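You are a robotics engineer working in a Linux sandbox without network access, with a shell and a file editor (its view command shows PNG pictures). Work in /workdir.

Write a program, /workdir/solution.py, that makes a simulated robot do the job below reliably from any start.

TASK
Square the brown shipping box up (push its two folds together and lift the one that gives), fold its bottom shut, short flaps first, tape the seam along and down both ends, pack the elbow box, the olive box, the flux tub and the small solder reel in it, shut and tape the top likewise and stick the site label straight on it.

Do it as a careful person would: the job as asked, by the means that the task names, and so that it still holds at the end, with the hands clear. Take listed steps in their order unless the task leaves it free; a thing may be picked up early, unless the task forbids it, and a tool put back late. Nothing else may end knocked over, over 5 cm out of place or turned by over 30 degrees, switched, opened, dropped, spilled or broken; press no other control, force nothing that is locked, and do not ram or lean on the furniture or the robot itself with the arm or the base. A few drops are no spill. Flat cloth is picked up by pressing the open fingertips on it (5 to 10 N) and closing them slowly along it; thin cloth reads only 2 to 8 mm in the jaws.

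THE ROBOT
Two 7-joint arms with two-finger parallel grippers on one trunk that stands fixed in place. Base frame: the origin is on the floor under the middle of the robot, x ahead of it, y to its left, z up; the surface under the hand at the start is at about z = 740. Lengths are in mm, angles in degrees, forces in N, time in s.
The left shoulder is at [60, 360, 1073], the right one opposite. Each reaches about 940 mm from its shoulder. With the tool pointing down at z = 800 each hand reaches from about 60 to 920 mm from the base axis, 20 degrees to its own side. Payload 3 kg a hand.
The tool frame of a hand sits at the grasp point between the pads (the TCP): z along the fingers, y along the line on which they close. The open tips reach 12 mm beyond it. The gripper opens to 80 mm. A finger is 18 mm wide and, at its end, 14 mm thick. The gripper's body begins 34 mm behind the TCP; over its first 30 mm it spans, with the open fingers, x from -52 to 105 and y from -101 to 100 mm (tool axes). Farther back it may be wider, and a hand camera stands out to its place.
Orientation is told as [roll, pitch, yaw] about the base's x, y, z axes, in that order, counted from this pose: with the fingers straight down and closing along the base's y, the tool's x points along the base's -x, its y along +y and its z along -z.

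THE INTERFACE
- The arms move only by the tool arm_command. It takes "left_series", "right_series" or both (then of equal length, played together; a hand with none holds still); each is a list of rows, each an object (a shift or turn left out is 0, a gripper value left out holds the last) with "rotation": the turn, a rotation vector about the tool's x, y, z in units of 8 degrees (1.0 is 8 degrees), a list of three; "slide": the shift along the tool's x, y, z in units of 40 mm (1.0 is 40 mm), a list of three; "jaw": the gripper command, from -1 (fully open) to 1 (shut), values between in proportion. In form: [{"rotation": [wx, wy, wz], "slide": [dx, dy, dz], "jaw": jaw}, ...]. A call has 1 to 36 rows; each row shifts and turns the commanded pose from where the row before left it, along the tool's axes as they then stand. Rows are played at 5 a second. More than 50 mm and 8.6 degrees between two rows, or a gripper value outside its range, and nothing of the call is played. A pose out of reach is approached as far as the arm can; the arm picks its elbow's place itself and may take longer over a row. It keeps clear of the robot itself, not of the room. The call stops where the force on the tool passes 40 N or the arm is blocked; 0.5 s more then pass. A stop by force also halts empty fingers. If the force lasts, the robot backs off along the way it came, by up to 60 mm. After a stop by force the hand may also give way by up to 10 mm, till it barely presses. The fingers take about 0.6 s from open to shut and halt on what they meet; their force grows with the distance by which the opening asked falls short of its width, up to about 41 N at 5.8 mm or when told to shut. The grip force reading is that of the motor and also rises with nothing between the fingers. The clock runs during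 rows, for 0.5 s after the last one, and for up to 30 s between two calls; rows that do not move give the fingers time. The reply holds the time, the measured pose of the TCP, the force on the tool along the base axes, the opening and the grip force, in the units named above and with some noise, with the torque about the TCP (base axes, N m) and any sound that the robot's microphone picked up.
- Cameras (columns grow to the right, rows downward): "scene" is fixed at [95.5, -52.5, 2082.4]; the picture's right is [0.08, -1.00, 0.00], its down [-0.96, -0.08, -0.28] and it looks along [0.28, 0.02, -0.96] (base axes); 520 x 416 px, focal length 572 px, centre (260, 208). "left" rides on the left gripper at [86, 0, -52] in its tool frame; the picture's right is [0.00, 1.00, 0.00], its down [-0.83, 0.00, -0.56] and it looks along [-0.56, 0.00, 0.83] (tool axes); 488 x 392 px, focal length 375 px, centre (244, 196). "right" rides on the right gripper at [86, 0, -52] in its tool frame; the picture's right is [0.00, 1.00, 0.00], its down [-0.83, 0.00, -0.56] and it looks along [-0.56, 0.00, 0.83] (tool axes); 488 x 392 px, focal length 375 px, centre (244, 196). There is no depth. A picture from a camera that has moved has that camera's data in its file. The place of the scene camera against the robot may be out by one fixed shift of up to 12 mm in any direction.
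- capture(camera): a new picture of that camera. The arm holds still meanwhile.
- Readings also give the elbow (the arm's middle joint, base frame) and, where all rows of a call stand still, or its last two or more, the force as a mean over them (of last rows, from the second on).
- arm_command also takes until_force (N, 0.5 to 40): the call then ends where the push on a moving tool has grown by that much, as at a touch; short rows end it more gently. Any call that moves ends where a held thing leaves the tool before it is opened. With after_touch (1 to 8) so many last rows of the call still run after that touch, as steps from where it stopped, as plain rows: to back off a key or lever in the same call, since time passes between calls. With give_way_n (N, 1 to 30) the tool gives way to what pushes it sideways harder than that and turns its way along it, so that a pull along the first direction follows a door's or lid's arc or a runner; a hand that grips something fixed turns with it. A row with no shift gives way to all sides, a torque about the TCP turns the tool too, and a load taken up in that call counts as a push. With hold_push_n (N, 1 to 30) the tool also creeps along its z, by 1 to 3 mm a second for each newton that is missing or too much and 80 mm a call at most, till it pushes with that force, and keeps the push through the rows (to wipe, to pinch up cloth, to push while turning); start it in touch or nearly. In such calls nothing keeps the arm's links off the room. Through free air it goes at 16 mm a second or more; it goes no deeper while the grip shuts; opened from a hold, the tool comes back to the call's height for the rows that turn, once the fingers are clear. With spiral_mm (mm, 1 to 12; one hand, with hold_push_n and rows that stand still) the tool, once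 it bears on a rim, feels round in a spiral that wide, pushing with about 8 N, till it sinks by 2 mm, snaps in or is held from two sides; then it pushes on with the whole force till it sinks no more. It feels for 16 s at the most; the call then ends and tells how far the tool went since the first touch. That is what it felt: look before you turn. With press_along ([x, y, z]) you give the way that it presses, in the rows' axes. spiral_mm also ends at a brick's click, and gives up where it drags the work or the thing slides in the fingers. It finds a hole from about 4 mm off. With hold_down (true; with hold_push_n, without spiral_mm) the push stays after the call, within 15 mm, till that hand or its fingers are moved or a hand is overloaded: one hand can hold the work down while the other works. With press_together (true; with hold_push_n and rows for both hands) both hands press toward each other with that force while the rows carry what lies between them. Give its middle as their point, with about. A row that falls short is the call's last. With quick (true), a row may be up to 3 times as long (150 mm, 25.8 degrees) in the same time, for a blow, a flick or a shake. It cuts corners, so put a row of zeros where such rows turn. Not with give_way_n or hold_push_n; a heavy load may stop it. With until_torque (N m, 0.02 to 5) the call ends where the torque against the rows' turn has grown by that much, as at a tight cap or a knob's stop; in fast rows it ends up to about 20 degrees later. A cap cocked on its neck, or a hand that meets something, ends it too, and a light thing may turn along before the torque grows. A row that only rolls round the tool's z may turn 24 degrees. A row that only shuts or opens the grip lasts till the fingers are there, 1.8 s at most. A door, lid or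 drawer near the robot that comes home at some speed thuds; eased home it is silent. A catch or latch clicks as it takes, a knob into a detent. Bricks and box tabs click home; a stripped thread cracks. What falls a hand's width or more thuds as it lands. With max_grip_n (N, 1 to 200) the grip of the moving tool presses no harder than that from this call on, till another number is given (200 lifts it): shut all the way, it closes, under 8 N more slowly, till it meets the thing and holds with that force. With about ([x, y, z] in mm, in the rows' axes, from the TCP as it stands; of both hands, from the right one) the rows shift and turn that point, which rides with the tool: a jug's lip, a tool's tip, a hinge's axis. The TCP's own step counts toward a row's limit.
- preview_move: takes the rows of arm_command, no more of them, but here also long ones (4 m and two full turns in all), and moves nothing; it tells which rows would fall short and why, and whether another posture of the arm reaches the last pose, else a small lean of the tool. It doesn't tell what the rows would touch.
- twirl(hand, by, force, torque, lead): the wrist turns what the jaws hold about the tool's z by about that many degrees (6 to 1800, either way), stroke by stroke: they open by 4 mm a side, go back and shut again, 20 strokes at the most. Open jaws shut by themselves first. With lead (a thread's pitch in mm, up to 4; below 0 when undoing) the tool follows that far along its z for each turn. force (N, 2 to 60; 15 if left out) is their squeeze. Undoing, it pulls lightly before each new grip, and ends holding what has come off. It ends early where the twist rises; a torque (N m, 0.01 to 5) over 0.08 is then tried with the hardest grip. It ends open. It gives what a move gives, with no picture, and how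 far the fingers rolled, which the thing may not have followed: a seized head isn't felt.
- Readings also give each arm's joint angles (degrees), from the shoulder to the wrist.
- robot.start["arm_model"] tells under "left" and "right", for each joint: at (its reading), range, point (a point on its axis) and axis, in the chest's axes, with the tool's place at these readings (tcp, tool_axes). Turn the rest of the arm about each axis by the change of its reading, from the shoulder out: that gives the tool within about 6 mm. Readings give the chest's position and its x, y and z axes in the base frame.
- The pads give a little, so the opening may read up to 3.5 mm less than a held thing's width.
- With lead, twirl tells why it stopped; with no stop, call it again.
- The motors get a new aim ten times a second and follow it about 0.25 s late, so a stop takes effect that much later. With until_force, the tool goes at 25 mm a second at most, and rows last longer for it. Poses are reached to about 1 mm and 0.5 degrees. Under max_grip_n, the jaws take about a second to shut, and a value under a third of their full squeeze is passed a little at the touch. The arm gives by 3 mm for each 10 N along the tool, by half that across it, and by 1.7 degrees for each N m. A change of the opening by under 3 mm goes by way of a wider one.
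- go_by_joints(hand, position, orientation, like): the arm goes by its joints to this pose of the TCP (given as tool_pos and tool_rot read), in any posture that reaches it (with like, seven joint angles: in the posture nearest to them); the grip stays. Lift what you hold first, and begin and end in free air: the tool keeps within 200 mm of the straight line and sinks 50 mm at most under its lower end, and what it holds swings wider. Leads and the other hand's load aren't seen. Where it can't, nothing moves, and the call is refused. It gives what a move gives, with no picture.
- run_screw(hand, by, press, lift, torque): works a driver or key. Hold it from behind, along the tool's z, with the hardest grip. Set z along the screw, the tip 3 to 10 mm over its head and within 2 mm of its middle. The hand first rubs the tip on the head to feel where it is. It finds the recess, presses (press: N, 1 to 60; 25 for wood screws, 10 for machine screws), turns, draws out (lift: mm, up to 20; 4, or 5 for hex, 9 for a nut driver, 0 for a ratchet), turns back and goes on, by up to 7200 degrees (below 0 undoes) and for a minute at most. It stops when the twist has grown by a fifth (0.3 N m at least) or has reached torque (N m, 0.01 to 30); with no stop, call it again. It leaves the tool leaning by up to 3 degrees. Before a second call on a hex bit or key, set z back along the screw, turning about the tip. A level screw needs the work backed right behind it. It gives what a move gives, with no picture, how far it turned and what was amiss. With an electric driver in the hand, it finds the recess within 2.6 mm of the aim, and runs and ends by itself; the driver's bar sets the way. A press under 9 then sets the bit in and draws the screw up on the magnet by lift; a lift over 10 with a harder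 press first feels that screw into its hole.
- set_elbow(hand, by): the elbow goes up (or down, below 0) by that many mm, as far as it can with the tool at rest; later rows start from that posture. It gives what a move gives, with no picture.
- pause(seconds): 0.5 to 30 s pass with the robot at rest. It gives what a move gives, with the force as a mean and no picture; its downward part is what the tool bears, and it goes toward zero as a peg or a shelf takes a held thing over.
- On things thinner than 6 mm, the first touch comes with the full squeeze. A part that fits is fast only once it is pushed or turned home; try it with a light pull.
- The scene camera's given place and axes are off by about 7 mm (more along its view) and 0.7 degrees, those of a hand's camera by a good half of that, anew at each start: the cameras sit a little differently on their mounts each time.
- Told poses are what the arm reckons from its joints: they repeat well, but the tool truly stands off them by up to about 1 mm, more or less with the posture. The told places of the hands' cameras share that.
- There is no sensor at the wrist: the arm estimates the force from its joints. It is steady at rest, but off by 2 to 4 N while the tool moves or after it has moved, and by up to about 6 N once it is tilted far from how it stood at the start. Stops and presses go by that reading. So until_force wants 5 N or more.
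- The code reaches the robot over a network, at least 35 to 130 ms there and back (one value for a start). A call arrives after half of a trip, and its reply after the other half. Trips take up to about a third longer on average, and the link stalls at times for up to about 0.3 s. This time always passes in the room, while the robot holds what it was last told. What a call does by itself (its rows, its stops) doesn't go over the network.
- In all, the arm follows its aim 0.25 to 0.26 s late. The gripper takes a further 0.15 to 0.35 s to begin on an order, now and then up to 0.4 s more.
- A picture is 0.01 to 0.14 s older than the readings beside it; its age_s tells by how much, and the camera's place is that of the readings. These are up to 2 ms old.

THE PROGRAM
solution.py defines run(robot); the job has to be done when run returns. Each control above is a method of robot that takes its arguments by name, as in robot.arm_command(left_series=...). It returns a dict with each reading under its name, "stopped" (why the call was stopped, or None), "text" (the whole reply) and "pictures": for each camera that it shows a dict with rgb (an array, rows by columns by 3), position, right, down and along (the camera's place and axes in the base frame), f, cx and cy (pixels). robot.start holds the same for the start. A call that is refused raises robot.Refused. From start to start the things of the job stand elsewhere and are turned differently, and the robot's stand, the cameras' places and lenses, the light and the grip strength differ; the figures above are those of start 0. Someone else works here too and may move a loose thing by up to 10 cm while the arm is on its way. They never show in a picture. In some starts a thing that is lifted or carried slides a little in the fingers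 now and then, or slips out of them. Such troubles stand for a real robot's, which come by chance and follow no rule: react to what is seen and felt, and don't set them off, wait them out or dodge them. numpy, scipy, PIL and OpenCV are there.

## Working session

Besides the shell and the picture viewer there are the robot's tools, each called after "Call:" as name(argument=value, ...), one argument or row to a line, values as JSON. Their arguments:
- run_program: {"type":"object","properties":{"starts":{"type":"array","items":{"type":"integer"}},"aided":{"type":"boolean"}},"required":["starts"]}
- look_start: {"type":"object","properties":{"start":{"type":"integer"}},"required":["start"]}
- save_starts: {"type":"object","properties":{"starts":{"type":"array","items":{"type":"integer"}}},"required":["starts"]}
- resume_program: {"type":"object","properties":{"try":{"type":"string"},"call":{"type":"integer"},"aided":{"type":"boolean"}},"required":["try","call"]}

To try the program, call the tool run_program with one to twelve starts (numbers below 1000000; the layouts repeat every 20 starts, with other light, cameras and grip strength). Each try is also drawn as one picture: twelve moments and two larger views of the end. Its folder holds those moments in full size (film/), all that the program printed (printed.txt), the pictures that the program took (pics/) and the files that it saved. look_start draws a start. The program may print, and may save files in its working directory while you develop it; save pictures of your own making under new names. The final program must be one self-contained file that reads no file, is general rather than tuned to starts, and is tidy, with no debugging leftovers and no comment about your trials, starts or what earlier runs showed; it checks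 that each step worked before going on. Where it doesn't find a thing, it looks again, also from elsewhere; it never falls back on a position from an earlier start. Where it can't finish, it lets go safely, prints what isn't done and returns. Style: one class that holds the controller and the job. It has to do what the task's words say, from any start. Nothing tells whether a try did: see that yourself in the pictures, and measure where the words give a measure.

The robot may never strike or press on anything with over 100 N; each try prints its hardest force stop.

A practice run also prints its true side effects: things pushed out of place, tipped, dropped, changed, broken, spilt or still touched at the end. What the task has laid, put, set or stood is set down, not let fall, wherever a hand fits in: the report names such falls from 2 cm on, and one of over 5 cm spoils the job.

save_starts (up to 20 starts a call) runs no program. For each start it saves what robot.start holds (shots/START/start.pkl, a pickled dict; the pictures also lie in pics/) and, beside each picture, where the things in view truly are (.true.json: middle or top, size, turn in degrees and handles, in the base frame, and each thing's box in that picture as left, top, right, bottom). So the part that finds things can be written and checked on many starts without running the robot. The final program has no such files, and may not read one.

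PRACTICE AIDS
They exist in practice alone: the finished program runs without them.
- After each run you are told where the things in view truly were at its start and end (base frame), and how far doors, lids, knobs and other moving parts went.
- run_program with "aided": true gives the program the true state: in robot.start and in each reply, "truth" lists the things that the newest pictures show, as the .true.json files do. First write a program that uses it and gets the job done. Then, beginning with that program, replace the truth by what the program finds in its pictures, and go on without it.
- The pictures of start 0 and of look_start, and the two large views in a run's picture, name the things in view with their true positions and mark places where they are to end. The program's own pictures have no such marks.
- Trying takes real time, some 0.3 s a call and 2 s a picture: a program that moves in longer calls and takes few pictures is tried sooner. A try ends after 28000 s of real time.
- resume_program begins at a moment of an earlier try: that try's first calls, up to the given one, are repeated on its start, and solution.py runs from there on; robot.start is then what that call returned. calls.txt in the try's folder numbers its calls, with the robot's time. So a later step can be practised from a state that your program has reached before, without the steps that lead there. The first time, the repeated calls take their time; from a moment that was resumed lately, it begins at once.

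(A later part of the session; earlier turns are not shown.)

```bash
cd /workdir; ls; ls dev; cat b.sh t.sh; wc -l dev/p*.py
```

```text
__pycache__
b.sh
crop.py
dev
dev_ctx10
dev_ctx12
dev_ctx13a
dev_ctx9
mk.sh
mont.py
pics
runs
shots
solution.py
start0
t.sh
v
base.py
c1.py
c10.py
c11.py
c12.py
c13.py
c2.py
c2.sh
c3.py
c4.py
c5.py
c6.py
c7.py
c8.py
c9.py
caps.py
col.py
col2.py
e1.py
ed.py
g20.py
harness.py
ik.py
k1.py
k10.py
k11.py
k12.py
k13.py
k14.py
k15.py
k16.py
k17.py
k18.py
k19.py
k2.py
k20.py
k21.py
k22.py
k3.py
k4.py
k5.py
k6.py
k6b.py
k7.py
k9.py
kin.py
lay.py
layouts.py
off.py
ortho.py
p1.py
p2.py
p3.py
p4.py
p5.py
p9.py
stats.sh
t1.py
t2.py
tp.py
v20.py
v21.py
x.py
x2.py
x3.py
#!/bin/bash
# ./b.sh final | ./b.sh [LAST] [run_dir_prefix stage]   (V=1 for forces)
cd /workdir; cat dev/p[1-9].py > solution.py
[ "$1" = final ] && exit
S=None
if [ -n "$2" ]; then f=runs/$2/state$3.pkl; S="'$(base64 -w0 $f)'"; python3 -c "import pickle;print('$f call',pickle.load(open('$f','rb'))[1])"; fi
{ echo "LAST=${1:-99}; VERBOSE=${V:-0}; STATE=$S"; cat dev/harness.py; [ -n "$X" ] && cat $X; } >> solution.py
python3 -m py_compile solution.py
#!/bin/bash
# tail of the newest log, filtered
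cd /workdir; grep -E "${1:-.}" $(ls -d runs/* | tail -1)/log.txt | cut -c1-${2:-170}
  696 dev/p1.py
  192 dev/p2.py
  424 dev/p3.py
   88 dev/p4.py
   59 dev/p5.py
   46 dev/p9.py
 1505 total
```

```bash
cd /workdir; cat dev/p1.py
```

```text
"""Sets up a shipping box, packs it, tapes it shut and labels it.

Lengths are in mm and angles in degrees. A pose is a pair (position, axes). A place on the table is
[x, y, yaw]. At the box, v points across it away from the robot and u along its seam to the right.
"""
import math

import cv2
import numpy as np
from scipy.ndimage import map_coordinates
from scipy.optimize import minimize
from scipy.spatial.transform import Rotation

HANDS = ('left', 'right')
UP = np.array([0.0, 0.0, 1.0])
FINGERS_DOWN = np.diag([-1.0, 1.0, -1.0])
SHOULDER = {'left': (60, 360), 'right': (60, -360)}
HOME = {'left': (450, 300, 1150), 'right': (450, -500, 1150)}
PLAIN_POSTURE = [0, -15, 0, 130, 0, 60, 0]
ELBOW_BACK = [92, 37, -27, 94, -32, 69, -60]
ELBOW_WIDE = [70, -55, -100, 135, -70, 55, -150]
CLAMPING = {'left': [-40, 45, 75, 135, 125, 35, -80], 'right': [-30, 10, 0, 145, 75, 90, -45]}
REACHING_AHEAD = [30, 10, 15, 120, -90, 40, -150]
CAMERA_IN_TOOL = (86, 0, -52)
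FINGERTIP_DEPTH = 101.7
# Where to look from, in turn: so far ahead of, to the left of and farther from where a thing is expected.
VIEWS = ((0, 0, 0), (0, 0, 120), (-60, 0, 0), (60, 0, 0), (0, 60, 0), (0, -60, 0),
         (-110, 0, 120), (110, 0, 120), (0, 150, 120), (0, -150, 120))
TABLE = 740.0
TABLE_TINT = (-0.13, -0.18)
SAFE_HEIGHT = 1120.0
ATTEMPTS = 4

LONG, SHORT, WALL, FLAP, CARD = 240.0, 170.0, 101.0, 86.0, 3.5
HALF_U, HALF_V = LONG / 2 + CARD, SHORT / 2 + CARD
RIM_INVERTED, RIM_UPRIGHT = TABLE + FLAP + WALL, TABLE + CARD + WALL
TOP_INVERTED, TOP_UPRIGHT = RIM_INVERTED + 2, RIM_UPRIGHT + 1
SPREAD = -22.0
# For each quarter turn of the box: its bottom flaps, the spot (v, z) of the end walls that the fingers hold, the
# angle by which the cameras first stand out towards the robot, the tools' first and last lean, and their opening.
TURNS = {1: ((0, 0), (-10, 52), 60, (28, 28), 50),
         2: ((90, 90), (-52, 15), 60, (28, 28), 50),
         3: ((90, 90), (-40, 60), 90, (10, 39), 36)}

# The gun as it lies: x towards its nose, z up, from the middle of its outline.
GUN_LEVEL = 769.0
GUN_GRIP = (-127.0, -17.5, 0.0)
GUN_CORE = (33.0, 9.0, 27.0)
GUN_ROLLER = (141.0, -50.0, 0.0)
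GUN_REACH = GUN_ROLLER[0] - GUN_GRIP[0]
ROLLER_RADIUS = 12.6
ROLLER_ON_WALL = HALF_U + ROLLER_RADIUS
GUN_HANGING = np.array([[0.0, 0.0, 1.0], [0.0, -1.0, 0.0], [1.0, 0.0, 0.0]])
GUN_IN_LINE = 66.0
# The ways in which it can rest: rolled about its handle, and with its nose raised, by these angles.
FACE_UP, FACE_DOWN, ON_ROLL, ON_ROLLER = GUN_RESTS = (0, 0), (180, 0), (-90, 22), (90, 7)
NEAREST_GRIP = 312.0
TAIL = 45.0
END_LEAN = -82.0
WEAK_GRIP, FEEBLE_GRIP, JAB_SLIDE = 31.0, 25.0, 3.0
PADS_GIVE, GAP_PER_DEGREE, MOST_PRISED = 1.8, 0.36, 18.0

TRAY_FLOOR, TRAY_RIM = 744.0, 752.0
# name: length, width, height, what marks its top, place across the box, the item that it stands on
ITEMS = {
    'elbow box': (76, 48, 40, 'blue', 40, None),
    'olive box': (54, 40, 32, 'yellow', -32, None),
    'flux tub': (52, 52, 40, 'red', 33, 'elbow box'),
    'small solder reel': (52, 52, 30, 'hole', -29, 'olive box'),
}
REEL_HOLE = 13.0
LABEL_LENGTH, LABEL_WIDTH, LABEL_LEVEL, LABEL_ACROSS = 114.0, 76.0, 815.0, -43.0


class Trouble(Exception):
    """A step did not go as it should."""


def vec(*values):
    return np.array(values, float)


def sind(angle):
    return math.sin(math.radians(angle))


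def cosd(angle):
    return math.cos(math.radians(angle))


def wrap(angle, period=360):
    return (angle + period / 2) % period - period / 2


def turned(axis, angle):
    return Rotation.from_rotvec(np.asarray(axis, float) * math.radians(angle)).as_matrix()


def tool_axes(along, camera_side):
    """The axes of a tool whose fingers point one way while its camera stands out to another."""
    z = along / np.linalg.norm(along)
    x = camera_side - (camera_side @ z) * z
    x = x / np.linalg.norm(x)
    return np.column_stack([x, np.cross(z, x), z])


def touching(point, axes, spot):
    """The pose that brings a spot of the tool to a point."""
    return point - axes @ vec(*spot), axes


def shifted(pose, shift):
    return pose[0] + shift, pose[1]


def box_frame(place, height):
    """The middle of a place at some height, with its directions u and v."""
    v = vec(cosd(place[2]), sind(place[2]), 0)
    return vec(place[0], place[1], height), np.cross(v, UP), v


def block(xs, ys, zs):
    return np.array([(x, y, z) for x in xs for y in ys for z in zs], float)


def drum(x, y, radius, zs):
    return np.array([(x + radius * cosd(a), y + radius * sind(a), z) for a in range(0, 360, 15) for z in zs])


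def ring(x, y, radius, half_width, zs):
    return [drum(x + radius * cosd(a), y + radius * sind(a), half_width, zs) for a in range(0, 360, 20)]


def carton(quarters, bottom, top):
    """The squared box on the table as a shape.

    It has been rolled away from the robot by so many quarter turns from upright; bottom and top
    are the angles by which its (short, long) flaps are folded in.
    """
    plates = []
    for reach, span, order, kind in ((HALF_U, HALF_V, [1, 0, 2], 0), (HALF_V, HALF_U, [0, 1, 2], 1)):
        for side in (1, -1):
            plates.append(block([side * reach], [-span, span], [-WALL / 2, WALL / 2])[:, order])
            for end, angle in ((-1, bottom[kind]), (1, top[kind])):
                hinge = WALL / 2 + CARD * sind(angle)
                edges = ((reach, hinge), (reach - FLAP * sind(angle), hinge + FLAP * cosd(angle)))
                plates.append(np.array([(side * a, b, end * z) for a, z in edges
                                        for b in (4 - span, span - 4)])[:, order])
    plates = np.array(plates) @ turned((0, 1, 0), 90 * quarters).T
    return {'brown': list(plates + UP * (TABLE - plates[..., 2].min()))}


def item_top(name, level=TRAY_FLOOR):
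    length, width, height, colour = ITEMS[name][:4]
    z = [level + height]
    if colour == 'hole':
        return {colour: [drum(0, 0, REEL_HOLE / 2, z)], 'glossy green': ring(0, 0, REEL_HOLE, 2, z)}
    if length == width:
        return {colour: [drum(0, 0, width / 2, z)]}
    ends = [-length / 2, length / 2]
    return {colour: [block(ends, [1, width / 2], z)], 'white': [block(ends, [-width / 2, 1], z)]}


def item_outline(name, place):
    length, width = ITEMS[name][:2]
    return outline(drum(0, 0, width / 2, [0]) if length == width else
                   block([-length / 2, length / 2], [-width / 2, width / 2], [0]), place)


def label_sheet(level):
    return {'white': [block([-LABEL_LENGTH / 2, LABEL_LENGTH / 2], [-LABEL_WIDTH / 2, LABEL_WIDTH / 2], [level])]}


def outline(corners, place):
    return ((corners @ turned(UP, place[2]).T)[:, :2] + place[:2]).astype(np.float32)


def depth_in(corners, point):
    """How deep a point lies within an outline; below 0 outside."""
    return cv2.pointPolygonTest(cv2.convexHull(corners), (float(point[0]), float(point[1])), True)


def hand_underside(gap):
    return np.vstack([block([-31, 31], np.linspace(-101, 101, 9), [-34]), block([-52], [-17, 17], [-45, -62, -80]),
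                      block([45, 65, 85, 105], [-20, 20], [-37]), block([-9, 9], [-gap / 2 - 14, gap / 2 + 14], [12])])


def resting(points, rest):
    """Points of the gun as they stand when it rests on the table in one of its ways."""
    axes = turned((0, 1, 0), -rest[1]) @ turned((1, 0, 0), rest[0])
    return points @ axes.T + UP * (TABLE - (GUN_BODY @ axes.T)[:, 2].min())


def fallen_gun(rest):
    if rest == FACE_DOWN:
        tape = [resting(piece, rest) for piece in ring(33, 9, 47, 6, [-25]) if piece[:, 1].min() > 20]
    else:
        roll = resting(GUN_ROLL, rest)
        tape = [roll[roll[:, 2] > roll[:, 2].mean() + 15], resting(drum(141, -50, 11, [-22, 22]), rest)]
    handle = resting(block([-153, -46], [-28, -7], [-15, 15]), rest)
    return {'red': [handle], 'tape': tape,
            'not red': [(handle - handle.mean(0)) * (1, 0.3, 0) + handle.mean(0) + (0, aside, 0) for aside in (-28, 28)]}


GUN_ROLL = drum(33, 9, 55, [-29, 28])
GUN_BODY = np.vstack([GUN_ROLL, block([-153, -90], [-28, -7], [0]), drum(141, -50, 13, [0])[::3]])
# A shape names, for each colour, the convex pieces that show it.
FLAT_BOX = {'brown': [block([-136, 136], [-205, 205], [TABLE + 8])]}
LABEL_ON_FEEDER = {**label_sheet(LABEL_LEVEL), 'dark': [block([62, 80], [-50, 50], [812])]
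                   + [block([-15, 62], [side * 43, side * 54], [812]) for side in (1, -1)]}
LYING_GUN = {'red': [drum(33, 9, 38, [797]), block([-153, -24], [-28, -7], [754, 785])],
             'brown': ring(33, 9, 47, 6, [794])}
GUN_SHAPES = [LYING_GUN] + [fallen_gun(rest) for rest in GUN_RESTS[1:]]


class Packer:
    def __init__(self, robot):
        self.robot = robot
        self.readings = {}
        self.rips = 0
        self.note(robot.start)
        self.aim = {hand: self.pose(hand) for hand in HANDS}
        self.mount_error = {hand: np.zeros(3) for hand in HANDS}
        self.sight_error = {hand: np.zeros(2) for hand in HANDS}
        self.colour_cast = {hand: np.zeros(2) for hand in HANDS}
        self.view = None
        self.box = None
        self.gun = None
        self.gun_rest = None
        self.gun_home = None
        self.gun_berth = None
        self.elbow_room = None
        self.label = None
        self.items = {}
        self.lying_place = None
        self.work_place = None
        self.roller_in_tool = None
        self.gun_in_tool = None
        self.core_size = None
        self.handle_width = None
        self.release = None
        self.lost_at = None

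    # ---------------------------------------------------------------- moving

    def note(self, reply):
        self.readings.update(reply)
        self.rips += sum(line.count('rip') for line in reply['text'].splitlines() if line.startswith('heard'))
        return reply

    def pose(self, hand):
        turn = Rotation.from_euler('xyz', self.readings[hand + '_tool_rot'], degrees=True).as_matrix()
        return vec(*self.readings[hand + '_tool_pos']), turn @ FINGERS_DOWN

    def force(self, hand):
        return vec(*self.readings[hand + '_ft_force'])

    def opening(self, hand):
        return self.readings[hand + '_finger_gap']

    def pause(self, seconds):
        self.note(self.robot.pause(seconds=seconds))

    def grip(self, hand, gap, squeeze=200):
        rows = [{'jaw': 1 - gap / 40}] + [{}] * 3
        for _ in range(2):
            if not self.note(self.robot.arm_command(**{hand + '_series': rows}, max_grip_n=squeeze))['stopped']:
                break

    def rows_through(self, ways, step, turn):
        """Rows that lead each hand from its commanded pose through its list of poses, in step."""
        rows = {hand: [] for hand in ways}
        at = {hand: self.aim[hand] for hand in ways}
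        for k in range(max(map(len, ways.values()))):
            goals = {hand: way[min(k, len(way) - 1)] for hand, way in ways.items()}
            shifts = {hand: goals[hand][0] - at[hand][0] for hand in ways}
            turns = {hand: Rotation.from_matrix(at[hand][1].T @ goals[hand][1]).as_rotvec() for hand in ways}
            count = math.ceil(max([0.5] + [np.linalg.norm(shifts[hand]) / step for hand in ways]
                                  + [math.degrees(np.linalg.norm(turns[hand])) / turn for hand in ways]))
            for hand in ways:
                for i in range(count):
                    axes = at[hand][1] @ Rotation.from_rotvec(turns[hand] * i / count).as_matrix()
                    rows[hand].append({'slide': (axes.T @ shifts[hand] / count / 40).tolist(),
                                       'rotation': (np.degrees(turns[hand]) / count / 8).tolist()})
            at = goals
        return rows

    def attempt(self, left=None, right=None, step=45, turn=8, gap=None, pressing=False, **options):
        """Moves through lists of poses and tells whether the hands got to the end.

        A hand that is pressing goes on from its commanded pose, a free one from its measured pose.
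        """
        ways = {hand: way for hand, way in zip(HANDS, (left, right)) if way}
        if not pressing:
            self.aim.update({hand: self.pose(hand) for hand in ways})
        rows = self.rows_through(ways, step, turn)
        if gap is not None:
            for series in rows.values():
                series[0]['jaw'] = 1 - gap / 40
        for first in range(0, max(map(len, rows.values())), 36):
            part = {hand + '_series': series[first:first + 36] for hand, series in rows.items()}
            reply = self.note(self.robot.arm_command(**part, **options))
            if reply['stopped'] or 'out of reach' in reply['text']:
                self.aim.update({hand: self.pose(hand) for hand in ways})
                if 'left the tool' in (reply['stopped'] or ''):
                    self.lost_at = self.pose('left' if 'left hand' in reply['stopped'] else 'right')[0]
                    raise Trouble('what was held slipped out of the fingers')
                return False
        self.aim.update({hand: way[-1] for hand, way in ways.items()})
        return True

    def move(self, *ways, **options):
        if not self.attempt(*ways, **options):
            raise Trouble(self.readings['stopped'] or 'a pose was out of reach')

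    def move_both(self, pairs, **options):
        self.move([pair[0] for pair in pairs], [pair[1] for pair in pairs], **options)

    @staticmethod
    def tilt_and_yaw(axes, near):
        """Splits an orientation into a tilt and a yaw, which is counted within half a turn of a given one."""
        hinge = np.cross(-UP, axes[:, 2])
        size = np.linalg.norm(hinge)
        tilt = hinge / max(size, 1e-9) * math.atan2(size, -axes[2, 2])
        level = Rotation.from_rotvec(-tilt).as_matrix() @ axes @ FINGERS_DOWN
        return np.append(tilt, near + wrap(math.degrees(math.atan2(level[1, 0], level[0, 0])) - near))

    def way_over(self, hand, goal, height):
        """Up to a height, across while the wrist turns the way that it can, and down to a pose."""
        sense = 1 if hand == 'left' else -1
        rolled = sense * (self.readings[hand + '_joint angles'][6] - 30)
        ends = [np.concatenate([position[:2], [max(position[2], height)], self.tilt_and_yaw(axes, near)])
                for (position, axes), near in ((self.pose(hand), rolled), (goal, -sense * 75))]
        return [(at[:3], Rotation.from_rotvec(at[3:6]).as_matrix() @ turned(UP, at[6]) @ FINGERS_DOWN)
                for at in np.linspace(*ends, 7)] + [goal]

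    def travel(self, left=None, right=None, height=SAFE_HEIGHT, gap=None):
        goals = {hand: goal for hand, goal in zip(HANDS, (left, right)) if goal}
        if self.attempt(**{hand: self.way_over(hand, goal, height) for hand, goal in goals.items()}, gap=gap):
            return
        if self.readings['stopped']:
            raise Trouble(self.readings['stopped'])
        for hand, goal in goals.items():
            way = self.way_over(hand, goal, height)
            if self.attempt(**{hand: way}):
< truncated lines 346-433 >
...hand, picture):
        """A picture with its camera's corrected place and, for each colour, how surely each pixel has it."""
        axes = np.column_stack([picture[key] for key in ('right', 'down', 'along')])
        gains = np.exp(-np.insert(self.colour_cast[hand], 1, 0))
        rgb = np.minimum((cv2.GaussianBlur(picture['rgb'], (0, 0), 0.8) + 4.0) * gains, 259 * gains.min())
        red, blue = np.log(rgb[..., 0] / rgb[..., 1]), np.log(rgb[..., 2] / rgb[..., 1])
        value = rgb.max(2) / np.percentile(rgb.max(2), 99.5)

        def surely(*margins):
            return np.clip(np.min(margins, 0), -1, 1).astype(np.float32)

        plain = 4 - np.hypot(red, blue) / 0.07
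        colours = {
            'brown': surely((red - 0.06) / 0.08, (-0.27 - blue) / 0.07, (0.85 - red) / 0.1),
            'tape': surely((red - 0.15) / 0.08, (-0.56 - blue) / 0.08, (0.9 - red) / 0.1),
            'table': surely((-0.02 - red) / 0.05, (-0.06 - blue) / 0.05, (red + 0.4) / 0.1),
            'red': surely((red - 0.25) / 0.15, (red + blue - 0.15) / 0.15, (blue + 0.4) / 0.1),
            'blue': surely((blue - red - 0.25) / 0.12, blue / 0.05, (value - 0.6) / 0.1),
            'yellow': surely((-0.1 - blue) / 0.08, (0.04 - 0.25 * blue - red) / 0.06, (red + 0.11) / 0.05,
                             (value - 0.6) / 0.1),
            'hole': surely((0.58 - value / cv2.morphologyEx(value, cv2.MORPH_CLOSE, np.ones((25, 25)))) / 0.15),
            'glossy green': surely(np.maximum(-0.08 - red, value - 0.8) / 0.1, (value - 0.13) / 0.05),
            'dark': surely((0.62 - value) / 0.1, plain),
            'white': surely((value - 0.6) / 0.38, plain),
        }
        colours['not red'] = -colours['red']
        for name in ('blue', 'yellow', 'white', 'tape'):
            colours[name] = cv2.morphologyEx(colours[name], cv2.MORPH_CLOSE, np.ones((7, 7)))
        offset = self.mount_error[hand] - np.append(self.sight_error[hand], 0) * FINGERTIP_DEPTH
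        return {'position': vec(*picture['position']) + axes @ offset, 'axes': axes, 'focal': picture['f'],
                'middle': vec(picture['cx'], picture['cy']) - 0.5 - self.sight_error[hand] * picture['f'],
                'colours': colours, 'warmth': red - blue, 'brightness': np.log(rgb[..., 1])}

    def look(self, hand):
        self.view = self.develop(hand, self.capture(hand))
        return self.view

    @staticmethod
    def viewpoint(hand, point, distance, slant=19, around=0):
        """The pose from which a hand's camera sees a point, from the side of that arm's shoulder or around it."""
        azimuth = around + math.degrees(math.atan2(point[1] - SHOULDER[hand][1], point[0] - SHOULDER[hand][0]))
        axes = turned(UP, azimuth) @ turned((0, 1, 0), 15) @ FINGERS_DOWN
        sight = turned(UP, azimuth) @ vec(sind(slant), 0, -cosd(slant))
        return touching(point - sight * distance, axes, CAMERA_IN_TOOL)

    def look_from(self, hand, viewpoint):
        """Looks from a viewpoint, or from as near to it as the hand gets."""
        try:
            self.travel(**{hand: viewpoint}, height=min(SAFE_HEIGHT, viewpoint[0][2] + 80), gap=80)
        except Trouble:
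            if self.readings['stopped']:
                raise
        return self.look(hand)

    @staticmethod
    def pixels(view, points):
        seen = (points - view['position']) @ view['axes']
        return view['middle'] + view['focal'] * seen[..., :2] / np.maximum(seen[..., 2:], 1)

    def sample(self, layer, points):
        """The values of a layer of the last picture at some points in space; 0 outside of the picture."""
        return map_coordinates(layer, self.pixels(self.view, points).T[::-1], order=1)

    @staticmethod
    def on_level(view, pixels, level):
        rays = np.column_stack([(pixels - view['middle']) / view['focal'], np.ones(len(pixels))]) @ view['axes'].T
        return view['position'] + rays * ((level - view['position'][2]) / np.minimum(rays[:, 2:], -0.05))

    def overlap(self, view, shape, origin, axes):
        """The sum of a picture's agreement with a shape over the shape's pixels, and their number."""
        total = count = 0
        for colour, pieces in shape.items():
            mask = np.zeros(view['colours'][colour].shape, np.uint8)
            for piece in pieces:
                corners = np.clip(self.pixels(view, piece @ axes.T + origin), -4000, 4000)
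                cv2.fillConvexPoly(mask, cv2.convexHull(np.round(corners * 16).astype(np.int32)), 1, shift=4)
            area = cv2.countNonZero(mask)
            total += cv2.mean(view['colours'][colour], mask)[0] * area
            count += area
        return total, count

    def agreement(self, view, shape, place):
        return self.overlap(view, shape, vec(place[0], place[1], 0), turned(UP, place[2]))

    @staticmethod
    def climb(gain, start, steps):
        for scale in (1.0, 0.4):
            simplex = np.vstack([start, start + np.diag(steps) * scale])
            start = minimize(lambda x: -gain(x), start, method='Nelder-Mead',
                             options={'initial_simplex': simplex, 'xatol': 0.1, 'fatol': 1e9, 'maxfev': 150}).x
        return start

    def fit(self, view, shape, guess):
        """The place near a guess where a shape agrees best with a picture, and how well (1 at best)."""
        place = self.climb(lambda p: self.agreement(view, shape, p)[0], vec(*guess), (8, 8, 5))
        total, count = self.agreement(view, shape, place)
        return place, total / max(count, 50)

    def spot(self, view, shape, yaws, least=0.6):
        """Searches a whole picture for a shape, from the patches that have its first piece's colour and size."""
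        colour, pieces = next(iter(shape.items()))
        single = colour != 'brown'
        corners = pieces[0] if single else np.vstack(pieces)
        size = cv2.contourArea(cv2.convexHull(corners[:, :2].astype(np.float32)))
        level, middle = corners[:, 2].max(), corners.mean(0)
        mask = (view['colours'][colour] > (0.6 if colour == 'white' else 0)).astype(np.uint8)
        mask = cv2.morphologyEx(mask, cv2.MORPH_OPEN, np.ones((3, 3)))
        best, quality = None, least
        for border in cv2.findContours(mask, cv2.RETR_LIST, cv2.CHAIN_APPROX_SIMPLE)[0]:
            patch = cv2.convexHull(self.on_level(view, border[:, 0], level)[:, :2].astype(np.float32))
            cut_off = border.min() == 0 or (border[:, 0] >= vec(*mask.shape[::-1]) - 1).any()
            if (single and cut_off) or not 0.45 < cv2.contourArea(patch) / size < (1.9 if single else 4):
                continue
            centre = vec(*cv2.minAreaRect(patch)[0], 0)
            guesses = [np.append((centre - turned(UP, yaw) @ middle)[:2], yaw) for yaw in yaws]
            place, match = self.fit(view, shape, max(guesses, key=lambda p: self.agreement(view, shape, p)[0]))
            if match > quality and all(self.agreement(view, dict([part]), place)[0] > 0 for part in shape.items()):
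                best, quality = place, match
        return best

    def recognise(self, view, shapes, yaws):
        """The place of a thing in a picture, if it shows there, and which of some shapes fits it best."""
        spotted = [self.spot(view, shape, yaws) for shape in shapes]
        first = next((place for place in spotted if place is not None), None)
        if first is None:
            return None, None
        places = [self.fit(view, shape, first if place is None else place)[0] for shape, place in zip(shapes, spotted)]
        best = int(np.argmax([self.agreement(view, *pair)[0] for pair in zip(shapes, places)]))
        return places[best], best

    def find(self, name, hand, shapes, guess, distance, yaws, slant=19):
        """Looks at where a thing is expected, and round about if it is not there, and recognises it."""
        target = vec(guess[0], guess[1], max(piece[:, 2].max() for pieces in shapes[0].values() for piece in pieces))
        for _ in range(4):
            for ahead, aside, farther in VIEWS:
                pose = self.viewpoint(hand, target + vec(ahead, aside, 0), distance + farther, slant)
                place, which = self.recognise(self.look_from(hand, pose), shapes, yaws)
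                if place is not None and math.dist(place[:2], target[:2]) > 0.12 * distance:
                    target[:2] = place[:2]
                    break
                if place is not None and not farther:
                    return place, which
            else:
                break
        raise Trouble(f'the {name} was not found')

    def still_there(self, hand, shape, place):
        """A last look before the fingers go down, since someone may have moved the thing."""
        view = self.look(hand)
        total, count = self.agreement(view, shape, place)
        seen, match = self.fit(view, shape, place)
        gained = self.agreement(view, shape, seen)[0] - total
        return match > 0 and (gained < 0.04 * count or math.dist(seen[:2], place[:2]) < 12)

    def find_box(self, *shapes, distance=370):
        """Finds the box and tells which of some shapes it has."""
        self.box, which = self.find('box', 'right', shapes, self.box, distance, range(-40, 41, 10))
        return which

    def expect_box(self, *shapes):
        if self.find_box(*shapes):
            raise Trouble('the box does not look as it should')

    def likely_place(self, known):
        """Where to look first: at the place that is known, or below the hand that has just lost its load."""
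        lost_at, self.lost_at = self.lost_at, None
        return known if lost_at is None else lost_at

    def find_gun(self):
        self.gun, which = self.find('tape gun', 'right', GUN_SHAPES, self.likely_place(self.gun), 420, range(0, 360, 8))
        self.gun[2], self.gun_rest = wrap(self.gun[2]), GUN_RESTS[which]

    def find_item(self, name):
        self.items[name] = self.find(name, 'left', [item_top(name)], self.items[name], 280, range(0, 360, 15), 6)[0]

    def find_label(self):
        self.label = self.find('label', 'left', [LABEL_ON_FEEDER], self.label, 330, range(-40, 41, 10), 12)[0]

    def align_camera(self, hand, shape, place, level, around):
        """Finds how a camera is tilted on its mount: seen from two sides, a thing must lie at one place."""
        point = vec(place[0], place[1], level)
        places, levers = [], []
        for angle in (0, around):
            view = self.look_from(hand, self.viewpoint(hand, point, 380, 22, angle))
            seen, match = self.fit(view, shape, place)
            if match < 0.5:
                return
            axes, distance = view['axes'], np.linalg.norm(point - view['position'])
            places.append(seen[:2])
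            levers.append((distance - FINGERTIP_DEPTH) * (axes - np.outer(axes[:, 2], axes[2] / axes[2, 2]))[:2, :2])
        if abs(np.linalg.det(levers[0] - levers[1])) > 250 ** 2:
            tilt = np.linalg.solve(levers[0] - levers[1], places[1] - places[0])
            if np.linalg.norm(tilt) < math.radians(2):
                self.sight_error[hand] += tilt

    def align_cameras(self):
        self.find_gun()
        self.gun_home = self.gun_berth = self.gun
        self.align_camera('right', LYING_GUN, self.gun, 797, 130)
        self.go_home('right')
        self.find_label()
        self.align_camera('left', LABEL_ON_FEEDER, self.label, LABEL_LEVEL, -130)

    def survey(self):
        """Looks the table over, and chooses where to lay the squared box and where to work on it."""
        axes = turned((0, 1, 0), 15) @ FINGERS_DOWN
        sought = {'box': (FLAT_BOX, range(-40, 41, 10)), 'tape gun': (LYING_GUN, range(-60, 61, 8)),
                  'label': (LABEL_ON_FEEDER, range(-40, 41, 10))}
        sought.update({name: (item_top(name), range(0, 360, 15)) for name in ITEMS})
        rounds = (((330, 150), (330, -470)), ((440, 260), (380, -230)), ((470, 40), (480, -480)),
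                  ((330, 330), (520, -230)), ((380, 40), (400, -650)))
        pictures = {hand: [self.robot.start['pictures'][hand]] for hand in HANDS}
        found, edges = {}, []
        for number, cameras in enumerate(rounds):
            self.travel(*(touching(vec(x, y, 1270), axes, CAMERA_IN_TOOL) for x, y in cameras), gap=80)
            for hand in HANDS:
                pictures[hand].append(self.capture(hand))
                self.calibrate(hand, pictures[hand])
                view = self.develop(hand, pictures[hand][-1])
                if number == 0:
                    rows = np.nonzero((view['colours']['table'][:, 120:-120] > 0).mean(1) > 0.3)[0]
                    edges += [self.on_level(view, np.array([[view['middle'][0], row]]), TABLE)[0, 0] for row in rows[:1]]
                for name, (shape, yaws) in sought.items():
                    if name not in found and (hand == 'right') == (name in ('box', 'tape gun')):
                        place = self.spot(view, shape, yaws)
                        if place is not None:
                            found[name] = place
            if number and len(found) > 3 and all(name in found or name in ITEMS for name in sought):
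                break
        else:
            raise Trouble('not found: ' + ', '.join(name for name in sought if name not in found))
        self.box, self.gun, self.label = found['box'], found['tape gun'], found['label']
        among_items = np.median([found[name] for name in ITEMS if name in found], 0)
        for name in ITEMS:
            if name in found and math.dist(found[name][:2], among_items[:2]) < 140:
                self.items[name] = found[name]
            else:
                self.items[name] = among_items
                self.find_item(name)
        self.align_cameras()
        nearest = outline(FLAT_BOX['brown'][0], self.box)[:, 0].min()
        x = max([490.0] + [min(edge, nearest) + 115 for edge in edges])
        beside = [place[1] - 65 for place in self.items.values()]
        beside += [corner[1] for corner in self.feeder_outline() if corner[0] < x + 180]
        y = float(np.clip(min(beside) - HALF_U - 35, -200, -160))
        self.work_place = vec(x, y, 0)

    def feeder_outline(self):
        return outline(block(np.linspace(-57, 86, 6), [-60, 60], [0]), self.label)

    def box_obstacle(self, spread=0):
        corners = block([-HALF_V - spread, HALF_V + spread], [-HALF_U, HALF_U], [0])
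        return outline(corners, self.box), RIM_UPRIGHT + FLAP

    def obstacles(self, but=None):
        """The things to the left of the box, each as an outline with the height of its top."""
        things = [(item_outline(name, place), TRAY_FLOOR + ITEMS[name][2])
                  for name, place in self.items.items() if name != but]
        return things + [(self.feeder_outline(), LABEL_LEVEL)]

    @staticmethod
    def clearance(pose, gap, obstacles):
        points = hand_underside(gap) @ pose[1].T + pose[0]
        return min(max(point[2] - top, -depth_in(corners, point)) for corners, top in obstacles for point in points)
```

```bash
cd /workdir; sed -n 344,436p dev/p1.py
```

```text
            way = self.way_over(hand, goal, height)
            if self.attempt(**{hand: way}):
                continue
            self.swing(hand, way[-2])
            self.move(**{hand: [goal]})

    def swing(self, hand, pose, **options):
        orientation = Rotation.from_matrix(pose[1] @ FINGERS_DOWN).as_euler('xyz', degrees=True)
        try:
            self.note(self.robot.go_by_joints(hand=hand, position=pose[0].tolist(),
                                              orientation=orientation.tolist(), **options))
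        except self.robot.Refused as refusal:
            raise Trouble(f'the {hand} hand found no way: {refusal}') from refusal

    def reach(self, hand, pose, posture):
        """Takes a hand to a pose in free air, if it can with its arm in a certain posture."""
        try:
            self.swing(hand, pose, like=posture)
        except Trouble:
            self.travel(**{hand: pose})

    @staticmethod
    def outward_lean(hand, position, within, share=1):
        """The turn that leans a hand outwards within some distance of its shoulder, which the elbow needs."""
        outwards = np.append(position[:2] - SHOULDER[hand], 0)
        distance = np.linalg.norm(outwards)
        return turned(np.cross(UP, outwards / distance), np.clip((within - distance) / 5, 0, 16) * share)

    def raise_elbow(self, hand, height):
        missing = height - self.readings[hand + '_elbow'][2]
        if missing > 20:
            self.note(self.robot.set_elbow(hand=hand, by=missing))

    def unwind(self, hand):
        """Brings an arm whose shoulder or elbow has wound up back into its plain posture."""
        joints = self.readings[hand + '_joint angles']
        if max(abs(joints[0]), abs(joints[2]), 2 * abs(joints[4])) > 60:
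            self.swing(hand, self.pose(hand), like=PLAIN_POSTURE)

    def go_home(self, *hands):
        self.travel(**{hand: (vec(*HOME[hand]), FINGERS_DOWN) for hand in hands or HANDS})
        for hand in hands or HANDS:
            self.unwind(hand)

    def withdraw(self, step=15, **shifts):
        """Shifts hands from where they stand, as far as they get."""
        self.attempt(**{hand: [shifted(self.pose(hand), shift)] for hand, shift in shifts.items()}, step=step)

    def let_go(self):
        """Puts down what the hands hold, lifts them from wherever a step left them and takes them home."""
        if self.release:
            self.release()
            self.release = None
        self.withdraw(**{hand: UP * np.clip(SAFE_HEIGHT - self.pose(hand)[0][2], 0, 200) for hand in HANDS})
        for hand in HANDS:
            self.go_home(hand)
            self.swing(hand, self.pose(hand), like=PLAIN_POSTURE)

    # ---------------------------------------------------------------- seeing

    def calibrate(self, hand, pictures):
        """Reads a camera's colour cast off the table and its mounting error off the open fingertips."""
        rgb = cv2.GaussianBlur(pictures[-1]['rgb'], (0, 0), 1.2) + 4.0
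        red, blue = np.log(rgb[..., 0] / rgb[..., 1]), np.log(rgb[..., 2] / rgb[..., 1])
        tints = np.stack([red, blue], 2)[(red < 0.1) & (blue > -0.45) & (rgb[..., 1] > 60) & (rgb.max(2) < 250)]
        table = np.median(tints[tints.sum(1) <= np.percentile(tints.sum(1), 25)], 0)
        for _ in range(3):
            table = np.median(tints[np.linalg.norm(tints - table, axis=1) < 0.09], 0)
        self.colour_cast[hand] = table - TABLE_TINT
        bright = np.max([cv2.GaussianBlur(picture['rgb'], (0, 0), 0.8).max(2) for picture in pictures], 0)[270:]
        pads = []
        for corner in (bright[:, :160], bright[:, :-161:-1]):
            dark = (corner < np.median(corner[75:95, 55:75]) + 18).astype(np.uint8)
            parts = cv2.connectedComponents(cv2.morphologyEx(dark, cv2.MORPH_OPEN, np.ones((3, 3))))[1]
            rows, columns = np.nonzero(parts == np.median(parts[75:95, 55:75]))
            if not len(rows) or rows.min() == 0 or columns.max() > 135:
                return
            pads.append((columns.max(), rows.min() + 270))
        (left_reach, left_top), (right_reach, right_top) = pads
        if abs(left_top - right_top) < 7:
            focal, middle_x, middle_y = (pictures[-1][key] for key in ('f', 'cx', 'cy'))
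            depth = focal * 80 / (2 * middle_x - left_reach - right_reach - 1)
            self.mount_error[hand] = vec((right_reach - left_reach) / 2 * depth / focal,
                                         32.2 - ((left_top + right_top) / 2 - middle_y) * depth / focal,
                                         FINGERTIP_DEPTH - depth)

    def capture(self, hand):
        return self.robot.capture(camera=hand)['pictures'][hand]

    def develop(self, hand, picture):
        """A picture with its camera's corrected place and, for each colour, how surely each pixel has it."""
        axes = np.column_stack([picture[key] for key in ('right', 'down', 'along')])
        gains = np.exp(-np.insert(self.colour_cast[hand], 1, 0))
```

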